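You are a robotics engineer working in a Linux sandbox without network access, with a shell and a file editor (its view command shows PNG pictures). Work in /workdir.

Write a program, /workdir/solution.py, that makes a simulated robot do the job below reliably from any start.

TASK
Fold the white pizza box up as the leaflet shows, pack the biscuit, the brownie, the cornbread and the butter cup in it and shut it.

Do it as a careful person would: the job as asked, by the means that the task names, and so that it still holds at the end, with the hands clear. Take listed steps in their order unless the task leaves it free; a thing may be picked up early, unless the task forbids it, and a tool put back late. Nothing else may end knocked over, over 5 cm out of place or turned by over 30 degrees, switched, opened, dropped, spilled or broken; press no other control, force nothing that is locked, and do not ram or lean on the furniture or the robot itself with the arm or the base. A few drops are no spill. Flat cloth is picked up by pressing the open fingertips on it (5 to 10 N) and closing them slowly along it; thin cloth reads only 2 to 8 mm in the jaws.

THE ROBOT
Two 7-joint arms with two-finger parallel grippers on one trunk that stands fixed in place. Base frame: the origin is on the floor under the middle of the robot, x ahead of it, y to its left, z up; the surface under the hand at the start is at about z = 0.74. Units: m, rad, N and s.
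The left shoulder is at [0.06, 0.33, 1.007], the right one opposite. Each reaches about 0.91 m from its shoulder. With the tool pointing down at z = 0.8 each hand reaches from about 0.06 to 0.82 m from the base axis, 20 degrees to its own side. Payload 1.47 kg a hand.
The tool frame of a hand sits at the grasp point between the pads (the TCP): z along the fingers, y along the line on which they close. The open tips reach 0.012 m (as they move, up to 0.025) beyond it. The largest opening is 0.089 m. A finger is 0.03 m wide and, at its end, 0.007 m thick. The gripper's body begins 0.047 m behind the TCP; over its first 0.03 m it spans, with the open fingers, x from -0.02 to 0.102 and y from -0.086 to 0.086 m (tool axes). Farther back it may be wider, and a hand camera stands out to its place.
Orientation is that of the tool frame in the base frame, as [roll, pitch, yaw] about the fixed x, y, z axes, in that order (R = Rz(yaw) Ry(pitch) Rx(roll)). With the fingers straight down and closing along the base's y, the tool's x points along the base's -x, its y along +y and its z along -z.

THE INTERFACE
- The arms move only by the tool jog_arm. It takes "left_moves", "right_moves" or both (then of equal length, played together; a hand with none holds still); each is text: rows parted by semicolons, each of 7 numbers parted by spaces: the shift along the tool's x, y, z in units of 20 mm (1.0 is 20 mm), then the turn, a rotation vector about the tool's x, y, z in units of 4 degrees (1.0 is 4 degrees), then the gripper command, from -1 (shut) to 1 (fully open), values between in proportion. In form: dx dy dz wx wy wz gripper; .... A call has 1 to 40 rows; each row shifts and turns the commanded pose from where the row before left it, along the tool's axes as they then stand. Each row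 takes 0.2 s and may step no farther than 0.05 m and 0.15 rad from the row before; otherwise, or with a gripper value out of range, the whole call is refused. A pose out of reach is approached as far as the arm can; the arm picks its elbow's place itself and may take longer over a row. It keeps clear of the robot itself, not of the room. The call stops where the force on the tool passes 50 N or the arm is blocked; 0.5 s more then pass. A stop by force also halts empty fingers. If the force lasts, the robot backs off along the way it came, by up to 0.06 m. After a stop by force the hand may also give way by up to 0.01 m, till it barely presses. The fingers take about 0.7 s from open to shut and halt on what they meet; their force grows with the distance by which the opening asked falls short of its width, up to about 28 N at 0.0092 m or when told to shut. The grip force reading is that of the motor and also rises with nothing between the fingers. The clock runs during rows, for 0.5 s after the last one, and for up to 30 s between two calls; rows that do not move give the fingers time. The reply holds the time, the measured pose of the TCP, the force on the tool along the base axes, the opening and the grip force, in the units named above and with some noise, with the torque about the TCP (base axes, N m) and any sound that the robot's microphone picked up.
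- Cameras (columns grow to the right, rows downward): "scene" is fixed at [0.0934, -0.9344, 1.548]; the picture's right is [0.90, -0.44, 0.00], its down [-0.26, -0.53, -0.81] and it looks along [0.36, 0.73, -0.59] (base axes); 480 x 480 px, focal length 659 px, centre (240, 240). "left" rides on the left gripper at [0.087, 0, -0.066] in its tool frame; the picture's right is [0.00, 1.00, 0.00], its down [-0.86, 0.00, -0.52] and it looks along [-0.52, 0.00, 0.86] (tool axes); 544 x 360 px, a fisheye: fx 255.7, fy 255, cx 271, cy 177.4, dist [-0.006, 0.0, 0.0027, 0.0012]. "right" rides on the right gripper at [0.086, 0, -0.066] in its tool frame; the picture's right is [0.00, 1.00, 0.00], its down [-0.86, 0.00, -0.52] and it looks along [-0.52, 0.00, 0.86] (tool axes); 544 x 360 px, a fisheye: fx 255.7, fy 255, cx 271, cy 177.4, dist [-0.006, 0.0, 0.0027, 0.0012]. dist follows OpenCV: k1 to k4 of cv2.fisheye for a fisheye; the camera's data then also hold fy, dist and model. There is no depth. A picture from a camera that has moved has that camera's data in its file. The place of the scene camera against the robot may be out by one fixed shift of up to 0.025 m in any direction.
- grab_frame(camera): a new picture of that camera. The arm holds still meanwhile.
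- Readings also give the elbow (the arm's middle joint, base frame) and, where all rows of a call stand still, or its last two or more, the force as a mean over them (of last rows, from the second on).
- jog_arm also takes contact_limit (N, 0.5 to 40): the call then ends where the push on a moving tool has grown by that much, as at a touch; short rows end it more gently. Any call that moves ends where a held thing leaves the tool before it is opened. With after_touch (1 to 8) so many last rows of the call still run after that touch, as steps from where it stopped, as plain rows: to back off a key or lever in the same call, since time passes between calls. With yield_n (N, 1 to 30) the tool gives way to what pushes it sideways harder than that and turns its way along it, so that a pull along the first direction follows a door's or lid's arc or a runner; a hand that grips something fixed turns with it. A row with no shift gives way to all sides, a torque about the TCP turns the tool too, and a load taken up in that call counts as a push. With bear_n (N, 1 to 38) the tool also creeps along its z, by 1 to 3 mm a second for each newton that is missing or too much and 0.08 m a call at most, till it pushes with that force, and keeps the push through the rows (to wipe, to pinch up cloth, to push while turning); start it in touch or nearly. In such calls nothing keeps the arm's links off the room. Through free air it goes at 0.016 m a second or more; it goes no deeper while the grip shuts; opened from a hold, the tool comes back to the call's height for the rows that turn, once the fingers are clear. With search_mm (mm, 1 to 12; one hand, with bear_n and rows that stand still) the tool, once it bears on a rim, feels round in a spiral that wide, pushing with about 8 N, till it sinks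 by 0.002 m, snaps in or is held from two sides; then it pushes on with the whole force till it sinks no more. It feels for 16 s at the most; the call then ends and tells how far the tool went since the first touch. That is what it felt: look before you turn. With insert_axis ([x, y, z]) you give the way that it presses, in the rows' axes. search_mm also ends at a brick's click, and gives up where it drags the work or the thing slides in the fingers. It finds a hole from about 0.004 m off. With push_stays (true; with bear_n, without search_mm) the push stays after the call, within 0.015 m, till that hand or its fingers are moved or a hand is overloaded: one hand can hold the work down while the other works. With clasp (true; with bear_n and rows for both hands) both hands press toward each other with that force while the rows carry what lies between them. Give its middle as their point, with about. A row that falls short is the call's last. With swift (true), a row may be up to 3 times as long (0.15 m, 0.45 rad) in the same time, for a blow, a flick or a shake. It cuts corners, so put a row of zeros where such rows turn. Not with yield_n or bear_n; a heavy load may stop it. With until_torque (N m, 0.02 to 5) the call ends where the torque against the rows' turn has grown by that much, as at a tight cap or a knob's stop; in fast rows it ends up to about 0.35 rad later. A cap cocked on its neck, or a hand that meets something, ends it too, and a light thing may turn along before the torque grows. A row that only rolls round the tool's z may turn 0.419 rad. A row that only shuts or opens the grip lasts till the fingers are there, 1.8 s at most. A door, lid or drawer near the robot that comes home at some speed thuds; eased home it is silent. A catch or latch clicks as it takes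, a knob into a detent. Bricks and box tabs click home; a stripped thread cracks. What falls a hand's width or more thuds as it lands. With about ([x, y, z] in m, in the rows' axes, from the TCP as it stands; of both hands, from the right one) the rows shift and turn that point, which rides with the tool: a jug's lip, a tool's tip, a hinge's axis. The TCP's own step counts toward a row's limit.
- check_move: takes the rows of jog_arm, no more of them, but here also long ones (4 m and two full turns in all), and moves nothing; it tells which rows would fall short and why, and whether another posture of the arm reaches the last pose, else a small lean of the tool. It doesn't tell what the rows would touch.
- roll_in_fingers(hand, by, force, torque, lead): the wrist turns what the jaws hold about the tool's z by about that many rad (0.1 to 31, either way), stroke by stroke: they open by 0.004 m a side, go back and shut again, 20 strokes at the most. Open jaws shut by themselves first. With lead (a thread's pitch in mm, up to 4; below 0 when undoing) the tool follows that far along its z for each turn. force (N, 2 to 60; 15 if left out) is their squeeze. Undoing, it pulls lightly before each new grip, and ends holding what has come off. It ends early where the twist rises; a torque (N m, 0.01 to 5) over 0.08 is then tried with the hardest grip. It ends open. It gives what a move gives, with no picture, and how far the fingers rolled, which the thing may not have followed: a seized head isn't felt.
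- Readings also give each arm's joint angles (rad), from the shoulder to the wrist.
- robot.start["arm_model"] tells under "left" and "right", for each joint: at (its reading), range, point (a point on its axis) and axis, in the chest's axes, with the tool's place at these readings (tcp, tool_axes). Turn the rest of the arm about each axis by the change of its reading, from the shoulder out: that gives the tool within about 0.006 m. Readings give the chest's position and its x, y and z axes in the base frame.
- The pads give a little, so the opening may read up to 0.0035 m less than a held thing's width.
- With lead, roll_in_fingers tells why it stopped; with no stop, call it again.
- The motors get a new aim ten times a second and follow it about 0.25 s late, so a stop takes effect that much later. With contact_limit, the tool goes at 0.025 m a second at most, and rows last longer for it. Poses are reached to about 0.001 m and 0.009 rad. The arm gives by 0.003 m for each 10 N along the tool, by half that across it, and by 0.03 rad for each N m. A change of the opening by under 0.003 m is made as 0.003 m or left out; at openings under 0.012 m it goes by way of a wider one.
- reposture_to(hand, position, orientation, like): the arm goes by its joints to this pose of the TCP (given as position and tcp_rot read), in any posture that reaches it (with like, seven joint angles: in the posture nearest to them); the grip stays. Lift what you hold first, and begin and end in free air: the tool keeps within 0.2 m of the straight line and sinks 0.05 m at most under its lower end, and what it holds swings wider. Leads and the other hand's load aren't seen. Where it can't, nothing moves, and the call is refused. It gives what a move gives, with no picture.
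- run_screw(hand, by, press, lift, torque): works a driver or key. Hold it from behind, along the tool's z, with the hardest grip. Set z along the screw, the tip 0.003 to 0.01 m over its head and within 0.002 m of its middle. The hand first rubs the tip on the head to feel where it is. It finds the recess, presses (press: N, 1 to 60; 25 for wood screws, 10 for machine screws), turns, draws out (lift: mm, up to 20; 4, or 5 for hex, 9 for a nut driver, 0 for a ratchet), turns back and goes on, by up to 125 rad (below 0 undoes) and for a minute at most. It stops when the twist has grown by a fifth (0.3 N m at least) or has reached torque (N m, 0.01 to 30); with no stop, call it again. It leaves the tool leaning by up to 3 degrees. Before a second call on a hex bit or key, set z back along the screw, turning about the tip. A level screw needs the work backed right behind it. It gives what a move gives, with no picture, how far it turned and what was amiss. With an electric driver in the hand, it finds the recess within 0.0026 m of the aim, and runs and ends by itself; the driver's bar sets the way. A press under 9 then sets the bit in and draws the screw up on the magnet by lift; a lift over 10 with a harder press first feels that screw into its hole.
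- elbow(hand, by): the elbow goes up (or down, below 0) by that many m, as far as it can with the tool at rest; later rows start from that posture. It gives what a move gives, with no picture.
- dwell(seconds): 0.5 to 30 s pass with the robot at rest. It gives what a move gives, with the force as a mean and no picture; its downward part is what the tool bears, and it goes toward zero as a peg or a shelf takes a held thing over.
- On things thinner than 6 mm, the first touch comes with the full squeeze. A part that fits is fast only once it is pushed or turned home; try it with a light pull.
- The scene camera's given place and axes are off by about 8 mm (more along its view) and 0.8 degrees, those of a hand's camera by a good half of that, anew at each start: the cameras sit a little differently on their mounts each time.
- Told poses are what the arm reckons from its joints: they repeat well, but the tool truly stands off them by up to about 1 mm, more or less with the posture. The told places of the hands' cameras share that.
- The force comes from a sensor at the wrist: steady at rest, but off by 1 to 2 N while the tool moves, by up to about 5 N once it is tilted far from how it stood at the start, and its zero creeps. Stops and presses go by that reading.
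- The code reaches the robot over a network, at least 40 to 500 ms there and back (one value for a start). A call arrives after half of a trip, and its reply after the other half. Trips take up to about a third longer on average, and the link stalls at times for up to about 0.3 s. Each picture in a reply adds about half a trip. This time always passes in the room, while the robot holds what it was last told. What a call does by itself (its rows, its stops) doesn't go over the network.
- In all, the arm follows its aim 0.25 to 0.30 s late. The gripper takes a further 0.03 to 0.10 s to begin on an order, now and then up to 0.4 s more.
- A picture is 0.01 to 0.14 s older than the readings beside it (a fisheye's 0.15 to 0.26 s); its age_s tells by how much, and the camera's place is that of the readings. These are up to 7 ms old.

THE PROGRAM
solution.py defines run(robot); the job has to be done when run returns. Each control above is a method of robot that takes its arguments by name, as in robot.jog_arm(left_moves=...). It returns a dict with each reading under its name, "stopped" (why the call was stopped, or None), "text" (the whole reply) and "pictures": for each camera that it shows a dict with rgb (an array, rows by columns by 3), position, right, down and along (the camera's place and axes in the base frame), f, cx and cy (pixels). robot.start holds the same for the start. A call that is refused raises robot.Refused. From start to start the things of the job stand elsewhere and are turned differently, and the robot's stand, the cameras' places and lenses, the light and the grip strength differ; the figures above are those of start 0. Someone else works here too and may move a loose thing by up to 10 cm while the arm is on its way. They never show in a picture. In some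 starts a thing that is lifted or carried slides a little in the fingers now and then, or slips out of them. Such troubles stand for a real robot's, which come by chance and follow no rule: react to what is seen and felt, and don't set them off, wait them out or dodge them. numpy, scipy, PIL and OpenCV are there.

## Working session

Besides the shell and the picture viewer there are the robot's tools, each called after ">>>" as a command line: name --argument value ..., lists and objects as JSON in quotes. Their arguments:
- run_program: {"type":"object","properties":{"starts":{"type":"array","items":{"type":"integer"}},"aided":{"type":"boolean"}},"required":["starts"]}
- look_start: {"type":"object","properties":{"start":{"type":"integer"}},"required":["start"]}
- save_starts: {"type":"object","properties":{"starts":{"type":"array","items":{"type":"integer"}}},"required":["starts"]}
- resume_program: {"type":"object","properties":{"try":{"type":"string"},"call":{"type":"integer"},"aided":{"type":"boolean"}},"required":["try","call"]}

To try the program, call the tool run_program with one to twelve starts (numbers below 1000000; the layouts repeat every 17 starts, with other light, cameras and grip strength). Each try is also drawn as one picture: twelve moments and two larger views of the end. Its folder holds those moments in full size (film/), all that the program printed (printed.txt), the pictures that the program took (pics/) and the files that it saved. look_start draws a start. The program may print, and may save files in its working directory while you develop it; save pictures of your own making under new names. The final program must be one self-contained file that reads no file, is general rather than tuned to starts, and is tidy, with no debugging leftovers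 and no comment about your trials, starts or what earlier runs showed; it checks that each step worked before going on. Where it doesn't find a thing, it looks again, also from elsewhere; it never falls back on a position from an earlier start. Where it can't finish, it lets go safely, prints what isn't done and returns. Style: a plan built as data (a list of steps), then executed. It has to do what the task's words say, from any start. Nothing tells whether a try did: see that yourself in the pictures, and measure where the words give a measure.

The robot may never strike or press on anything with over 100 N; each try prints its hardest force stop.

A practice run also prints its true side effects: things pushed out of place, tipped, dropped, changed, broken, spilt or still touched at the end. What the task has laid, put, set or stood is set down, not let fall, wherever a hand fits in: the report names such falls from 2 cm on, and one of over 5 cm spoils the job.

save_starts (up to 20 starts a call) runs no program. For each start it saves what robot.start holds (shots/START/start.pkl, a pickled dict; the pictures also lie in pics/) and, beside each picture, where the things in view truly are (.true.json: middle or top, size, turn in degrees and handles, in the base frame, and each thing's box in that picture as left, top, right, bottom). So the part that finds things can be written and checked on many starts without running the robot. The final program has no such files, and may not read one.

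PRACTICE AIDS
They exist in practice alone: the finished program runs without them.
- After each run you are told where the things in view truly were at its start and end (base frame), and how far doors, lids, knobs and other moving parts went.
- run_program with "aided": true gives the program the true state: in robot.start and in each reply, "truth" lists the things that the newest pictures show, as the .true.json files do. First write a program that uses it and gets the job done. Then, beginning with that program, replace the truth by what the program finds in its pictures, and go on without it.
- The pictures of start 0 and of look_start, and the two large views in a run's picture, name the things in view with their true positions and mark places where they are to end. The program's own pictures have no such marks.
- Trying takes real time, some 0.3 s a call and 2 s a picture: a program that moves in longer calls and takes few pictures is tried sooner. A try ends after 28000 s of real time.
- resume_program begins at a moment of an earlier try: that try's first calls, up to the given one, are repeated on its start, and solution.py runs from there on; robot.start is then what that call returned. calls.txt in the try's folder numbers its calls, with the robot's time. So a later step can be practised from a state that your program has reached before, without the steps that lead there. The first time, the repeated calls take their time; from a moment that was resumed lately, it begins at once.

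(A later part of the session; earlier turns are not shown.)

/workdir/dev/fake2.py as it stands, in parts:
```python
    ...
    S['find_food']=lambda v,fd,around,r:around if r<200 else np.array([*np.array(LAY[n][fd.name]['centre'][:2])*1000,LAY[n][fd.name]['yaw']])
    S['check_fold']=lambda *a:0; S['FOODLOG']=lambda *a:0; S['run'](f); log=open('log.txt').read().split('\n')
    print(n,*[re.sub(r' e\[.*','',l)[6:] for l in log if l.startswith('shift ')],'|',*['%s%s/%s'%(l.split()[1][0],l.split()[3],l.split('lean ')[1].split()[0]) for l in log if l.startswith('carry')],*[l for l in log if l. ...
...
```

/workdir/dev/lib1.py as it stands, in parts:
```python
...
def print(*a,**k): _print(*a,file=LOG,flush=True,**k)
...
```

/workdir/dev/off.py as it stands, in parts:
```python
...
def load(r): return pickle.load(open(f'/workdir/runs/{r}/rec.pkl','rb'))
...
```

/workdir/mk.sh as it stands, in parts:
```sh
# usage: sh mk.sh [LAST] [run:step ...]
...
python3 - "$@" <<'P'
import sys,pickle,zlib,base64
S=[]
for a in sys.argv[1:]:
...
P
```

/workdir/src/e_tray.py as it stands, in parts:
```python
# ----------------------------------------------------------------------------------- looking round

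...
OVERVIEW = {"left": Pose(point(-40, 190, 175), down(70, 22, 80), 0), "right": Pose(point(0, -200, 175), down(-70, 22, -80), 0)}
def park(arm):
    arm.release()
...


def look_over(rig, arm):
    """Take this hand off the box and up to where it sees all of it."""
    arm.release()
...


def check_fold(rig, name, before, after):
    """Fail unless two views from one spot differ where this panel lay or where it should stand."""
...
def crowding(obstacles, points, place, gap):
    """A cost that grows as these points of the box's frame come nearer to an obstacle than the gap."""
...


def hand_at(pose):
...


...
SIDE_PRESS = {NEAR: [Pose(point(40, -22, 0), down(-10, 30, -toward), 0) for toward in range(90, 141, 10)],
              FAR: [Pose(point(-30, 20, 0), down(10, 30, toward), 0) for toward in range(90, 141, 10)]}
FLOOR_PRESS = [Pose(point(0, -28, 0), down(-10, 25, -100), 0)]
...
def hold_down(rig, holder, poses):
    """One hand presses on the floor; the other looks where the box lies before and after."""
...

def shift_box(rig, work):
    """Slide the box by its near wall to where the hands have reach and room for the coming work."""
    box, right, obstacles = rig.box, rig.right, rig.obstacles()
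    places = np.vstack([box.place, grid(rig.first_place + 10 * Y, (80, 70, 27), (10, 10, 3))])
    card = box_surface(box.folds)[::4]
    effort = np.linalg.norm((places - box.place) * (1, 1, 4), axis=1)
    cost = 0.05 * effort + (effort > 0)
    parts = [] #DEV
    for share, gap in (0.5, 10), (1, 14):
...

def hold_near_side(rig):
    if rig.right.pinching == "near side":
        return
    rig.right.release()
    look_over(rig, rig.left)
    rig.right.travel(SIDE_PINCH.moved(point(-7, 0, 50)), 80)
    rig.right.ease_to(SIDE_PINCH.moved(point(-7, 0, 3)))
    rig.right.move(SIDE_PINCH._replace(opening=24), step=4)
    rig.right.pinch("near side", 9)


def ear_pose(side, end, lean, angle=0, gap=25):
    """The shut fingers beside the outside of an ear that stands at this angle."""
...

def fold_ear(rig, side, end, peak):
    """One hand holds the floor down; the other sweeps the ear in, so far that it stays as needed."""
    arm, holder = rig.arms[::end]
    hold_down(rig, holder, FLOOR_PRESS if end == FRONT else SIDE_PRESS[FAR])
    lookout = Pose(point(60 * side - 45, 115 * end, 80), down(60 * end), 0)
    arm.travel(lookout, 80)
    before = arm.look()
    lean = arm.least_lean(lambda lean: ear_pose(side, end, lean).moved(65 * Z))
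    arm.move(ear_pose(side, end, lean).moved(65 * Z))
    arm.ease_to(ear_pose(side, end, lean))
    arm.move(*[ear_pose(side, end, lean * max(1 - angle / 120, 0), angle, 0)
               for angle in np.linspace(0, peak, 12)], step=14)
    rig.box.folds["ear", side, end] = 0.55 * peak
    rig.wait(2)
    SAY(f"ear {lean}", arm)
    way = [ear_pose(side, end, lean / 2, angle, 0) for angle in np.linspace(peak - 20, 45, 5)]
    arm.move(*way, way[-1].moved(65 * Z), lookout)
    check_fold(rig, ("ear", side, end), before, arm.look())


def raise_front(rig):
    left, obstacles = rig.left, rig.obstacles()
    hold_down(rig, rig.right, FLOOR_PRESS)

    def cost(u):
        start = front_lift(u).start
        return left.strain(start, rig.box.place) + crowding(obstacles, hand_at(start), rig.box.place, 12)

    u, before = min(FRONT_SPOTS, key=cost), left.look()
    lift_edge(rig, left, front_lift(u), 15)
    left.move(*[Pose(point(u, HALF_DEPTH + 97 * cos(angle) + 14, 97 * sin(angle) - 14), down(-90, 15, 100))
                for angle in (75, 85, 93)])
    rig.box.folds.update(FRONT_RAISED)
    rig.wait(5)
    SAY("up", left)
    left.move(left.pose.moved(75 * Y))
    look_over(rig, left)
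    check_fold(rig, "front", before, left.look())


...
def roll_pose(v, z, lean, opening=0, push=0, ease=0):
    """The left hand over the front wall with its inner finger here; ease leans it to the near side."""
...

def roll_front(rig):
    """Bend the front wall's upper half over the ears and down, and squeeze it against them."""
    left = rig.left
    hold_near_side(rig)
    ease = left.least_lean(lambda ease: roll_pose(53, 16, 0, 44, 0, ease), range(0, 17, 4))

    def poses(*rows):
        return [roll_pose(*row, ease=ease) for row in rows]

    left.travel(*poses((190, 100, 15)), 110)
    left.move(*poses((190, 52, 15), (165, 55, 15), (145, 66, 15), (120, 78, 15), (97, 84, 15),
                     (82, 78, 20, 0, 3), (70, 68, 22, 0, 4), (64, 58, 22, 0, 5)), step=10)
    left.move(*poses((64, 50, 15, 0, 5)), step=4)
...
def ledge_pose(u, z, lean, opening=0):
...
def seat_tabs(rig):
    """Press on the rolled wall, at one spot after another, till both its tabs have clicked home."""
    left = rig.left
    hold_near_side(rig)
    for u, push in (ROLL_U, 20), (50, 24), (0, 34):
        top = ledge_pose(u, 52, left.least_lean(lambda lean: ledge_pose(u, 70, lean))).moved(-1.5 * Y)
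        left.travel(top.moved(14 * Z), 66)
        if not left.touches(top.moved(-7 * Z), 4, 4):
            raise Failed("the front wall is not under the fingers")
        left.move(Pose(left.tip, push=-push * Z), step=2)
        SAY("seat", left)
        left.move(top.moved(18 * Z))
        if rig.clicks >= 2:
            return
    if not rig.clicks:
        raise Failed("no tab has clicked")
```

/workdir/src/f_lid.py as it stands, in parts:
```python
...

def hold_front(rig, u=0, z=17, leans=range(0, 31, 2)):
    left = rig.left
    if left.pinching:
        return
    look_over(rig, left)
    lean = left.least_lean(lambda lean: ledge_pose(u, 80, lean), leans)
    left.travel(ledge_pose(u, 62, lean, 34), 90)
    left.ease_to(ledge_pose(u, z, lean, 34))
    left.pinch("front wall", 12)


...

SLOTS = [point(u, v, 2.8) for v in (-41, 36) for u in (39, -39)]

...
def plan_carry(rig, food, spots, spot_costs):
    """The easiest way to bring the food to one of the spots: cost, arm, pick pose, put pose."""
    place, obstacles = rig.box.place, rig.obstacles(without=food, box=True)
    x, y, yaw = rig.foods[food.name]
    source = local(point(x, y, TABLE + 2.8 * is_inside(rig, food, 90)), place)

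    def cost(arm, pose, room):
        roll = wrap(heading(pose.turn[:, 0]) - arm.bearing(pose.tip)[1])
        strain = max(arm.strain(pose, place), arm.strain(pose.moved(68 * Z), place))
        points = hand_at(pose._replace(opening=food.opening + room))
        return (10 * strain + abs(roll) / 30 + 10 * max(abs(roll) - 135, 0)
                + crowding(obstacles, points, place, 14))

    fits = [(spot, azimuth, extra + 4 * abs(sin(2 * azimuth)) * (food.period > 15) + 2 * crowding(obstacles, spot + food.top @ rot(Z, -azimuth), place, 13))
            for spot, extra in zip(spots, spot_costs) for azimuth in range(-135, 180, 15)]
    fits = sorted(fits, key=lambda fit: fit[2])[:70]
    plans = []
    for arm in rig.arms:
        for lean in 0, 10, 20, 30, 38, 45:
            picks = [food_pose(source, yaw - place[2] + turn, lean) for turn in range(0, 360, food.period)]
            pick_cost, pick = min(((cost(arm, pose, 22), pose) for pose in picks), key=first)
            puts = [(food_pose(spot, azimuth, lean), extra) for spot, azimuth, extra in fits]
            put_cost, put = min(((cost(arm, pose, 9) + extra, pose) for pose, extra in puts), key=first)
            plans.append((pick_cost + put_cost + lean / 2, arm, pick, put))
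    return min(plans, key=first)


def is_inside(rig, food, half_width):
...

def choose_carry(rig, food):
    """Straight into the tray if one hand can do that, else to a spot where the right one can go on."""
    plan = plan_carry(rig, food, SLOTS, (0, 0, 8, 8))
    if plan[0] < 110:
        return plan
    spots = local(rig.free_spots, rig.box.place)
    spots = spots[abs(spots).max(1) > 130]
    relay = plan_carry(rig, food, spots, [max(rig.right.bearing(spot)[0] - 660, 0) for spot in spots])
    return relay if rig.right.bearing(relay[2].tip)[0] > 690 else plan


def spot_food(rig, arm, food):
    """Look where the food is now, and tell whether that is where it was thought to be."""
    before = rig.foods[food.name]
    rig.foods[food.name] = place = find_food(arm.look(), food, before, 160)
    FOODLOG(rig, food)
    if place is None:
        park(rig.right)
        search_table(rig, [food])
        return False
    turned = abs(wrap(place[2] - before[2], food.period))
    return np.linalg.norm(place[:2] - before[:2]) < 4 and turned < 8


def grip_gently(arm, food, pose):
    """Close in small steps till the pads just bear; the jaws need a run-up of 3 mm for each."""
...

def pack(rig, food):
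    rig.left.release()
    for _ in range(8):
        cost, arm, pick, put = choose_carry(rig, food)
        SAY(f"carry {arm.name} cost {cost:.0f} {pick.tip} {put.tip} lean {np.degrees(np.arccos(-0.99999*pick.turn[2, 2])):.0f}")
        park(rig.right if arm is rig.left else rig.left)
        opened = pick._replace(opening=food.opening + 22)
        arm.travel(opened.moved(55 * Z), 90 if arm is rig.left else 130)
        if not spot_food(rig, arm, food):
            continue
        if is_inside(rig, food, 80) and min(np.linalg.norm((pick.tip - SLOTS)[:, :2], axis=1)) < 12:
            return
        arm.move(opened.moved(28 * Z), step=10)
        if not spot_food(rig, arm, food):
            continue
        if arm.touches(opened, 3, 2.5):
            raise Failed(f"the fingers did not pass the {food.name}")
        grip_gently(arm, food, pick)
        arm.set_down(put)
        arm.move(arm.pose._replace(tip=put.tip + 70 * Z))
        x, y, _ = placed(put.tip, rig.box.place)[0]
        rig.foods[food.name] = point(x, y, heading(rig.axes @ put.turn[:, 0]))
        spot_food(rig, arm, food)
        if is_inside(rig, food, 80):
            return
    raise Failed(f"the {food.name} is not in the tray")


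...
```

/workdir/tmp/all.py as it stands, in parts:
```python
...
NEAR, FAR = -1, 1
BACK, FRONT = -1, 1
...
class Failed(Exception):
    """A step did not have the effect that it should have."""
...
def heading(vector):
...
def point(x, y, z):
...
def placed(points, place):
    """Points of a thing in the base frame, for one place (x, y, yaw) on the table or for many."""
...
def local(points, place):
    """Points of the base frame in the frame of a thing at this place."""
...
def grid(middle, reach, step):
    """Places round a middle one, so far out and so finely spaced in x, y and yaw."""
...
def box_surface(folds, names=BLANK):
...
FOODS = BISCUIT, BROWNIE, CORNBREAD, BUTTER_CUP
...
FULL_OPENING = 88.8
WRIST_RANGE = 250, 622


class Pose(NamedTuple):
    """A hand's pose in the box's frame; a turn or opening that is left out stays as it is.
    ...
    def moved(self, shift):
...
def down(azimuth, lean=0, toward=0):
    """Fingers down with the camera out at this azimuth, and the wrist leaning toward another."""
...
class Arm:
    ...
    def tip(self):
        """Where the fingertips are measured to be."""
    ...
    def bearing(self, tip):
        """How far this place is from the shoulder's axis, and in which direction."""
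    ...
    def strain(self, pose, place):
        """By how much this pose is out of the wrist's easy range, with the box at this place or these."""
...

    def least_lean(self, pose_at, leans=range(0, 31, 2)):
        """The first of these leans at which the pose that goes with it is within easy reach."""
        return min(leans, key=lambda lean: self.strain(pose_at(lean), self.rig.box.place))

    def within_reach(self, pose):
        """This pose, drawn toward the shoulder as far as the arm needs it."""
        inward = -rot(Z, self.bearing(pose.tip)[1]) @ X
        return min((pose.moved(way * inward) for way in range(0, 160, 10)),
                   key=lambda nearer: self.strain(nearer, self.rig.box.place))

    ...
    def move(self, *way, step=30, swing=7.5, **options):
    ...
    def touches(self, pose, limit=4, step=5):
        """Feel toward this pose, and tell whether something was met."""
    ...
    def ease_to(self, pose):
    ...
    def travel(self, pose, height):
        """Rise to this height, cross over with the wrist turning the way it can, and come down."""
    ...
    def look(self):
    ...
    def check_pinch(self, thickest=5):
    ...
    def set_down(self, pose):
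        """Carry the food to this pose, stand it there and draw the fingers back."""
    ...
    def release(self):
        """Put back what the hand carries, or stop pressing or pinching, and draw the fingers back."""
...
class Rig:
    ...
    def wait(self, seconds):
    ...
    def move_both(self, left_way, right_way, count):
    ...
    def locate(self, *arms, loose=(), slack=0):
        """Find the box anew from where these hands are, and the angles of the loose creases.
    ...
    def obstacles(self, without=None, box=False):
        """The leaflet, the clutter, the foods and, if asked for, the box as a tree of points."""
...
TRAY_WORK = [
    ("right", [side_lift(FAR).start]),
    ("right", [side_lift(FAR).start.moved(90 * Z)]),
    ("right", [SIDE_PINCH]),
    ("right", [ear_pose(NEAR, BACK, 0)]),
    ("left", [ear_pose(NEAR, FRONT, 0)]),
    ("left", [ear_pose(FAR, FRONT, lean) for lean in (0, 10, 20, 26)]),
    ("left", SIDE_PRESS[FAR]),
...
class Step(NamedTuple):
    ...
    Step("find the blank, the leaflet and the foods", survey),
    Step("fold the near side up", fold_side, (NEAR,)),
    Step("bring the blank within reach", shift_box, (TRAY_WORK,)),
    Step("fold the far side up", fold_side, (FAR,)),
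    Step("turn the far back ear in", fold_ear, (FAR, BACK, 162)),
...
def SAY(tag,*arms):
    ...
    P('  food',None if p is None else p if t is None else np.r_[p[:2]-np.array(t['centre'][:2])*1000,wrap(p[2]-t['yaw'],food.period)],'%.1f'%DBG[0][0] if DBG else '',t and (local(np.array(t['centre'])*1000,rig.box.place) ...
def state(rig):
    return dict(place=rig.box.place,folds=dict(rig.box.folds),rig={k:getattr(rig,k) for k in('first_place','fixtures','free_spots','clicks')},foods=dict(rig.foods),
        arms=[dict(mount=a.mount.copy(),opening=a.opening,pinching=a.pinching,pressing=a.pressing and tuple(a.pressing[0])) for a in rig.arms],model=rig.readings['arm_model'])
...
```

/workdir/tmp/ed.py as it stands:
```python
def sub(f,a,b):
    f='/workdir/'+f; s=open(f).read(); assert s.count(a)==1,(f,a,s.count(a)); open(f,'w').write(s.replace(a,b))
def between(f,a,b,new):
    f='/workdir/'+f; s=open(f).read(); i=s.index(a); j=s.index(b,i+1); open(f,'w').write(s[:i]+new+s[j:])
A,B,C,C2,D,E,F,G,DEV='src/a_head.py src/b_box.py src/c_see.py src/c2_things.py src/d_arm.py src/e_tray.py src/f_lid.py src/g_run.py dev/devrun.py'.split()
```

View /workdir/tmp/a.png

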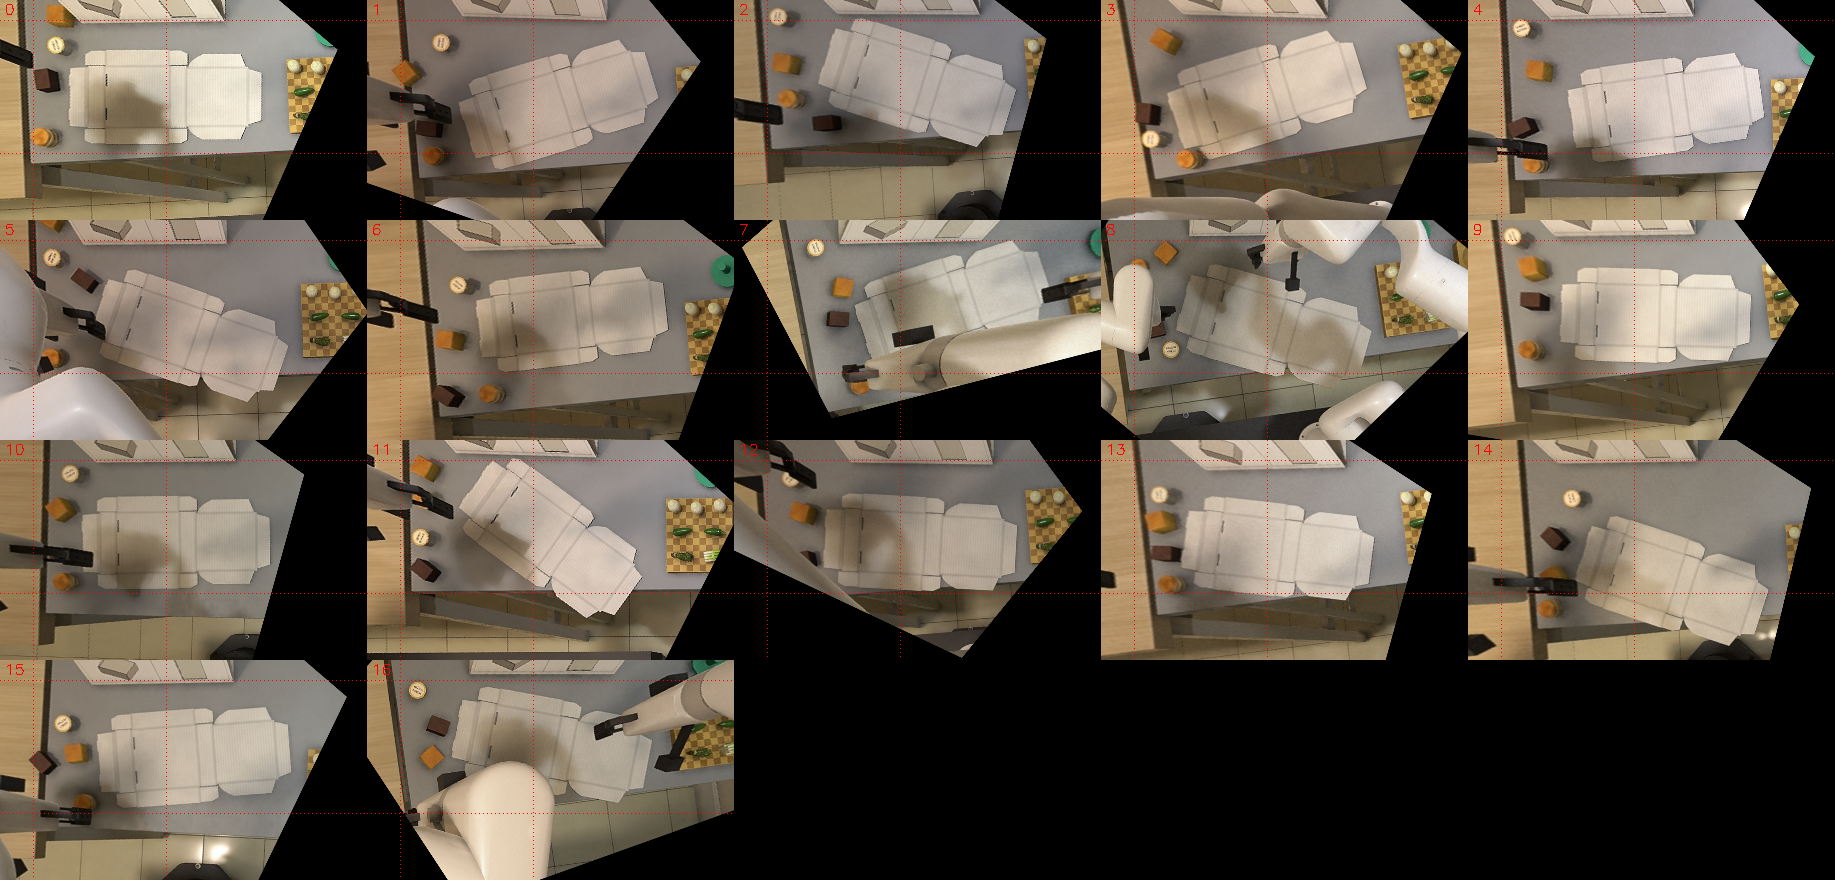

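```bash
cd /workdir && python3 - <<'P'
exec(open('tmp/ed.py').read())
between(D,'    def least_lean(','    def within_reach(','''    def least_lean(self, way_at, leans=LEANS):
        """The first of these leans at which the poses that go with it are within easy reach."""
        return min(leans, key=lambda lean: max(self.strain(pose, self.rig.box.place) for pose in way_at(lean)))

''')
sub(D,'WRIST_RANGE = 250, 622\n','WRIST_RANGE = 250, 622\nLEANS = sorted(range(-12, 31, 2), key=abs)\n')
sub(E,'lambda ease: roll_pose(53, 16, 0, 44, 0, ease), range(0, 17, 4))','lambda ease: [roll_pose(53, 16, 0, 44, 0, ease)], range(0, 17, 2))')
sub(E,'lambda lean: ledge_pose(u, 70, lean))','lambda lean: [ledge_pose(u, 70, lean)])')
sub(F,'lambda lean: ledge_pose(u, 80, lean), leans)','lambda lean: [ledge_pose(u, 80, lean)], leans)')
sub(F,'leans=range(0, 31, 2)):','leans=LEANS):')
between(E,'def fold_ear(','def raise_front(','''def ear_way(side, end, peak, lean):
    """From a lookout over an ear down beside it, round to the peak angle, back and up again."""
    lookout = Pose(point(60 * side - 45, 115 * end, 80), down(60 * end, lean, 180), 0)
    start = ear_pose(side, end, lean)
    angles = *np.linspace(0, peak, 12), *np.linspace(peak - 20, 45, 5)
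    sweep = [ear_pose(side, end, lean, angle, 0) for angle in angles]
    return [lookout, start.moved(60 * Z), start, *sweep, sweep[-1].moved(60 * Z), lookout]


def fold_ear(rig, side, end, peak):
    """One hand holds the floor down; the other sweeps the ear in, so far that it stays as needed."""
    arm, holder = rig.arms[::end]
    hold_down(rig, holder, FLOOR_PRESS if end == FRONT else SIDE_PRESS[FAR])
    lean = arm.least_lean(lambda lean: ear_way(side, end, peak, lean))
    lookout, above, start, *way = ear_way(side, end, peak, lean)
    arm.travel(lookout, 80)
    before = arm.look()
    arm.move(above)
    arm.ease_to(start)
    arm.move(*way[:12], step=14)
    rig.box.folds["ear", side, end] = 0.55 * peak
    rig.wait(2)
    SAY(f"ear {lean}", arm)
    arm.move(*way[12:])
    check_fold(rig, ("ear", side, end), before, arm.look())


''')
between(E,'def shift_box(','def hold_near_side(','''def plan_shift(rig, work, obstacles):
    """The place for the box that leaves the hands most reach and room for this work, and its cost."""
    box = rig.box
    places = np.vstack([box.place, grid(rig.first_place + 10 * Y, (80, 70, 27), (10, 10, 3))])
    shifts, card = places - box.place, box_surface(box.folds)[::4]
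    effort = np.linalg.norm(shifts * (1, 1, 4), axis=1)
    costs = 0.05 * effort + (effort > 0) + np.maximum(abs(places[:, 2]) - 25, 0)
    for share, gap in (0.5, 10), (1, 14):
        costs += 3 * crowding(obstacles, card, box.place + share * shifts, gap)
    parts = [costs.copy()] #DEV
    for name, poses in work:
        costs += np.min([getattr(rig, name).strain(pose, places) + crowding(obstacles, low, places, 16) / 2
                         for pose in poses for points in [hand_at(pose)]
                         for low in [points[points[:, 2] < 115]]], 0)
        parts.append(costs - np.sum(parts, 0)) #DEV
    SAY(f"shift {shifts[costs.argmin()]} {np.array(parts)[:, costs.argmin()].round() if costs.min() > 14 else ''}")
    return costs.min(), places[costs.argmin()]


def shift_box(rig, work):
    """Slide the box by its near wall to the best place for the coming work."""
    box, left, right = rig.box, rig.left, rig.right
    _, goal = plan_shift(rig, work, rig.obstacles())
    way = np.linalg.norm((goal - box.place) * (1, 1, 4))
    if not way:
        return
    hold_near_side(rig)
    grip = right.pose
    box.place = goal
    rig.move_both([left.within_reach(OVERVIEW["left"])], [grip], int(way / 5) + 4)
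    right.check_pinch(9)
    right.release()
    rig.locate(left)
    if np.linalg.norm((goal - box.place) * (1, 1, 4)) > 25:
        raise Failed("the box did not follow the hand")


''')
between(F,'def choose_carry(','def spot_food(','''def plan_packing(rig, food):
    """Straight into the tray if one hand can do that, else to a spot from which the right one can."""
    plan = plan_carry(rig, food, SLOTS, (0, 0, 8, 8))
    distance = rig.right.bearing(plan[2].tip)[0]
    if plan[0] < 70 or distance < 700:
        return plan
    spots = local(rig.free_spots, rig.box.place)
    spots = spots[abs(spots).max(1) > 130]
    relay = plan_carry(rig, food, spots, [max(rig.right.bearing(spot)[0] - 660, 0) for spot in spots])
    return relay if relay[0] < plan[0] and rig.right.bearing(relay[3].tip)[0] < distance - 50 else plan


''')
between(F,'def pack(','# ------','''def reach_for(rig, arm, food, pose):
    """Bring the open fingers down round the food, unless it turns out to stand elsewhere."""
    opened = pose._replace(opening=food.opening + 22)
    park(rig.right if arm is rig.left else rig.left)
    arm.release()
    arm.travel(opened.moved(55 * Z), 90 if arm is rig.left else 130)
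    for height in 28, 0:
        if not spot_food(rig, arm, food):
            return False
        if arm.touches(opened.moved(height * Z), 3, 2 + height / 10):
            raise Failed(f"the fingers did not pass the {food.name}")
    return spot_food(rig, arm, food)


def carry(rig, food, make_plan):
    """Take the food from wherever it is found, set it down as planned and see where it stands."""
    for _ in range(6):
        cost, arm, pick, put = make_plan()
        SAY(f"carry {arm.name} cost {cost:.0f} {pick.tip} {put.tip} lean {np.degrees(np.arccos(-0.99999*pick.turn[2, 2])):.0f}")
        if reach_for(rig, arm, food, pick):
            break
    else:
        raise Failed(f"the {food.name} does not stay where it is seen")
    grip_gently(arm, food, pick)
    arm.set_down(put)
    arm.move(Pose(put.tip + 70 * Z))
    x, y, _ = placed(put.tip, rig.box.place)[0]
    rig.foods[food.name] = point(x, y, heading(rig.axes @ put.turn[:, 0]))
    spot_food(rig, arm, food)


def make_room(rig, work):
    """Put a food aside if it bars the box from the places at which this work can be done."""
    cost, _ = plan_shift(rig, work, rig.obstacles())
    if cost < 50:
        return
    better, goal, food = min(((*plan_shift(rig, work, rig.obstacles(without=food)), food)
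                              for food in FOODS), key=first)
    if better < cost - 35:
        card = placed(box_surface(rig.box.folds), [rig.box.place, goal]).reshape(-1, 3)
        costs = np.maximum(100 - cKDTree(card).query(rig.free_spots)[0], 0) ** 2 / 20
        carry(rig, food, lambda: plan_carry(rig, food, local(rig.free_spots, rig.box.place), costs))


def pack(rig, food):
    for _ in range(3):
        carry(rig, food, lambda: plan_packing(rig, food))
        if is_inside(rig, food, 80):
            return
    raise Failed(f"the {food.name} is not in the tray")


''')
sub(F,'plans.append((pick_cost + put_cost + lean / 2,','plans.append((pick_cost + put_cost + lean ** 2 / 30,')
sub(G,'''    Step("fold the near side up", fold_side, (NEAR,)),
''','''    Step("fold the near side up", fold_side, (NEAR,)),
    Step("make room for the blank", make_room, (TRAY_WORK,)),
''')
sub(G,'[ear_pose(NEAR, BACK, 0)]','[ear_pose(NEAR, BACK, lean) for lean in (0, -10)]')
sub(G,'''    ("left", [ear_pose(NEAR, FRONT, 0)]),
    ("left", [ear_pose(FAR, FRONT, lean) for lean in (0, 10, 20, 26)]),''','''    ("left", [ear_pose(NEAR, FRONT, 0)]),
    ("left", [ear_pose(FAR, FRONT, lean) for lean in (0, 10, 20)]),''')
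sub(E,'''    rig.right.release()
    look_over(rig, rig.left)
''','''    rig.right.release()
    if rig.right.pose.tip[1] > 20:
        park(rig.right)
    look_over(rig, rig.left)
''')
P
sh mk.sh && time python3 dev/fake2.py "range(17)" | cut -c1-250
```

```text
0 [-10. 10. 0.] [-10. 10. 0.] [10. -10. 9.] | l8/0 l2/0 l37/10 l20/0
1 [0. 0. 0.] [0. 0. 0.] [-20. 10. -15.] | r10/0 r2/0 l16/0 r25/20
2 [-80. -50. -3.] [6. 0. 0. 0. 0. 1. 119. 0. 0. 59.] [-80. -50. -3.] [6. 0. 0. 0. 0. 1. 119. 0. 0. 59.] [-80. 40. 24.] [-50. 50. -12.] [14. 0. 0. 0. 0. 4. 102. 0. 0. 21.] [-80. -50. -3.] [6. 0. 0. 0. 0. 1. 119. 0. 0. 59.] [-80. 40. 24.] [0. 10. -9.] 
3 [0. -20. 0.] [0. -20. 0.] [-30. 20. 12.] | r9/0 l1/0 l16/0 l21/0
4 [-70. 0. 0.] [-70. 0. 0.] [-10. 20. -12.] | r9/0 r6/10 l32/20 l188/45 l9/0
5 [-20. 20. 3.] [-20. 20. 3.] [20. 0. 12.] | r9/0 r5/10 l88/45 l15/0 l15/10
6 [-20. 0. 0.] [-20. 0. 0.] [-10. 10. -6.] | r9/0 r0/0 l15/0 r9/0
7 [-10. 10. 3.] [-10. 10. 3.] [-10. 20. -9.] | r9/0 r2/0 l15/0 l27/20
8 [30. 0. 21.] [30. 0. 21.] [30. 50. 6.] | l11/0 r45/0 l16/0 l8/0
9 [-30. 20. 6.] [-30. 20. 6.] [-10. 0. -3.] | r9/0 r2/0 r32/20 r133/45
10 [-50. -20. -9.] [-50. -20. -9.] [0. 0. 3.] | r9/0 r2/0 l16/0 l42/30
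11 [0. 0. 12.] [0. 0. 12.] [70. 10. 15.] | l11/0 r1/0 l16/0 r8/0
12 [0. 0. 21.] [0. 0. 21.] [-10. 30. 3.] | r11/0 r2/0 l15/0 l9/0
13 [-50. -40. 9.] [-50. -40. 9.] [0. 0. 0.] | r9/0 r5/10 l29/10 l27/20
14 [10. 0. 9.] [10. 0. 9.] [0. -10. 6.] | r10/0 r1/0 l15/0 r13/10
15 [-40. -20. 0.] [-40. -20. 0.] [-30. 10. -12.] | r9/0 r4/10 l16/0 l19/10
16 [-30. -10. 9.] [-30. -10. 9.] [10. -10. 3.] | r9/0 l12/0 r15/10 l44/20
time 793
survey:912  ikerr 907(#2) q7 177(#2)
fold_side:1055  wrist 637(#4)
fold_wing:1316  q7 147(#12)
pack:1466  ikerr 905(#5) wrist 648(#5) q7 167(#5)
lower_lid:1507  ikerr 905(#5) wrist 649(#5) q7 191(#5)
lower_lid:1508  q7 143(#9)
lower_lid:1509  ikerr 905(#5) wrist 640(#5) q7 191(#5)
lower_lid:1516  wrist 637(#11)
lower_lid:1521  ikerr 905(#5) q7 142(#12)
lower_lid:1522  ikerr 905(#5) wrist 635(#11) q7 144(#5)
lower_lid:1525  ikerr 905(#5) wrist 636(#11) q7 171(#3)
lower_lid:1531  ikerr 907(#3) wrist 635(#11) q7 187(#3)
lower_lid:1535  wrist 643(#11)
lower_lid:1536  ikerr 905(#5) q7 169(#3)
lower_lid:1537  ikerr 905(#5) wrist 640(#5) q7 147(#5)
shut_lid:1547  ikerr 905(#5) wrist 648(#5)
shut_lid:1548  ikerr 905(#5) wrist 648(#5)
shut_lid:1549  ikerr 905(#5) wrist 648(#5)
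shut_lid:1551  ikerr 905(#5) wrist 648(#5)
shut_lid:1554  ikerr 905(#5) wrist 647(#5) q7 147(#5)
shut_lid:1555  ikerr 905(#5) wrist 647(#5) q7 147(#5)
shut_lid:1561  ikerr 905(#5) wrist 649(#5) q7 147(#5)
clear_hands:1569  ikerr 904(#5) wrist 648(#5) q7 191(#5)
real	7m43.557s
user	7m34.046s
sys	0m7.177s
```

```bash
cd /workdir && python3 - <<'P'
exec(open('tmp/ed.py').read())
sub(F,'SLOTS = [point(u, v, 2.8) for v in (-41, 36) for u in (39, -39)]','SLOTS = [point(u, v, 2.8) for u in (-39, 39) for v in (36, -41)]')
sub(F,'SLOTS, (0, 0, 8, 8))','SLOTS, (0, 3, 12, 15))')
sub(F,'''            plans.append((pick_cost''','''            PLANLOG(arm.name, lean, pick_cost, put_cost)
            plans.append((pick_cost''')
sub(DEV,'def state(','def PLANLOG(*a): pass\ndef state(')
sub('dev/fake2.py',"S['check_fold']=","""ps=S['plan_shift']
    def cached(rig,work,ob):
        k='cache_%d_%d_%d_%d.pkl'%(n,len(work),ob.data.sum(),rig.box.place.sum())
        if not os.path.exists(k): pickle.dump(ps(rig,work,ob),open(k,'wb'))
        return pickle.load(open(k,'rb'))
    S['plan_shift']=cached
    if len(args)>1: S['PLANLOG']=lambda a,l,p,q:p+q<400 and l>15 and print(a[0],l,'%.0f+%.0f'%(p,q),end='\\n' if (a,l)==('right',45) else '; ')
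    S['check_fold']=""")
P
sh mk.sh 21 && time python3 dev/fake2.py "[4,5,9,2]" 1 | cut -c1-350; python3 -c "
import pickle,numpy as np
print(np.degrees(pickle.load(open('/workdir/shots/0/start.pkl','rb'))['arm_model']['left']['range']).round().tolist())"
```

```text
l 20 0+22; l 30 0+28; l 38 0+26; l 45 0+21; r 20 0+16; r 30 0+13; r 38 0+14; r 45 0+10
l 20 2+4; l 30 2+14; l 38 2+16; l 45 2+16; r 20 2+4; r 30 2+13; r 38 2+15; r 45 2+15
l 20 0+23; l 30 0+44; l 38 0+31; l 45 0+31; r 30 118+20; r 38 1+21; r 45 1+19
l 38 253+25; l 45 120+24; l 38 253+0; l 45 120+0; l 20 1+126; l 30 1+44; l 38 1+25; l 45 1+24; r 20 2+27; r 30 4+26; r 38 3+24; r 45 3+24
4 [-70. 0. 0.] [-10. 20. -12.] | l8/0 r9/10 l36/20 l188/45 r24/0
l 20 0+22; l 30 0+28; l 38 1+26; l 45 1+21; r 20 0+16; r 30 0+13; r 38 0+14; r 45 0+10
l 20 3+5; l 30 3+10; l 38 3+10; l 45 40+12; r 20 1+4; r 30 1+13; r 38 1+16; r 45 38+16
l 30 354+30; l 38 152+31; l 45 19+31; l 30 354+1; l 38 152+1; l 45 19+1; l 20 1+23; l 30 1+30; l 38 1+31; l 45 1+31; r 20 1+22; r 30 1+20; r 38 1+21; r 45 1+19
l 20 0+47; l 30 0+55; l 38 0+62; l 45 0+65; r 20 348+48; r 30 22+57; r 38 0+64; r 45 0+67
5 [-20. 20. 3.] [20. 0. 12.] | l8/0 r8/10 l88/45 r21/0 l60/20
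l 20 0+22; l 30 0+28; l 38 0+26; l 45 0+21; r 20 0+16; r 30 0+13; r 38 0+14; r 45 0+10
l 20 2+5; l 30 2+14; l 38 2+16; l 45 2+16; r 20 2+3; r 30 2+12; r 38 2+12; r 45 2+14
l 20 1+23; l 30 1+41; l 38 1+31; l 45 1+29; r 20 1+22; r 30 1+20; r 38 1+21; r 45 1+19
l 30 92+26; l 38 0+25; l 45 0+25; r 38 185+24; r 45 53+23
l 30 92+77; l 38 0+110; l 45 0+94; r 30 390+1; r 38 185+3; r 45 53+71
9 [-30. 20. 6.] [-10. 0. -3.] | l8/0 r5/0 r36/20 l74/38
l 20 2+154; l 30 2+52; l 38 2+11; l 45 2+12; r 20 2+21; r 30 4+10; r 38 4+10; r 45 4+10
l 20 0+22; l 30 0+28; l 38 0+26; l 45 0+21; r 20 0+16; r 30 0+13; r 38 0+14; r 45 0+10
l 20 342+4; l 30 118+14; l 38 2+16; l 45 2+16; r 20 74+4; r 30 0+13; r 38 0+15; r 45 0+15
l 20 0+23; l 30 0+46; l 38 0+31; l 45 0+32; r 20 1+22; r 30 1+20; r 38 1+21; r 45 1+19
l 30 96+81; l 38 0+83; l 45 0+86; r 38 123+73; r 45 0+87
l 30 96+1; l 38 0+1; l 45 0+1; r 30 327+3; r 38 123+3; r 45 0+3
l 20 2+243; l 30 2+81; l 38 2+83; l 45 2+86; r 20 2+74; r 30 4+81; r 38 4+73; r 45 4+87
2 [-80. -50. -3.] [6. 0. 0. 0. 0. 1. 119. 0. 0. 59.] [-80. -50. -3.] [6. 0. 0. 0. 0. 1. 119. 0. 0. 59.] [-80. 40. 24.] [-50. 50. -12.] [14. 0. 0. 0. 0. 4. 102. 0. 0. 21.] [-80. -50. -3.] [6. 0. 0. 0. 0. 1. 119. 0. 0. 59.] [-80. 40. 24.] [0. 10. -9.] | r37/20 l8/0 r43/30 r24/10 l49/38 r48/0
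time 747
survey:912  ikerr 907(#2) q7 177(#2)
fold_side:1055  wrist 637(#4)
fold_wing:1316  q7 143(#9)
pack:1467  ikerr 905(#5) wrist 642(#5) q7 191(#5)
[[-175.0, 175.0], [-116.0, 118.0], [-175.0, 175.0], [-3.0, 181.0], [-175.0, 175.0], [-95.0, 178.0], [-175.0, 175.0]]
real	2m2.670s
user	1m59.377s
sys	0m1.930s
```

```bash
cd /workdir && python3 - <<'P'
exec(open('tmp/ed.py').read())
sub(F,'+ crowding(obstacles, points, place, 14))','+ 3 * crowding(obstacles, points, place, 11))')
sub(F,'extra + 4 * abs(sin','extra + 15 * abs(sin')
sub(F,'if relay[0] < plan[0] and','if relay[0] < plan[0] - 50 and')
sub(D,'WRIST_RANGE = 250, 622','WRIST_RANGE = 245, 622')
P
sh mk.sh
```

```text
(no output)
```

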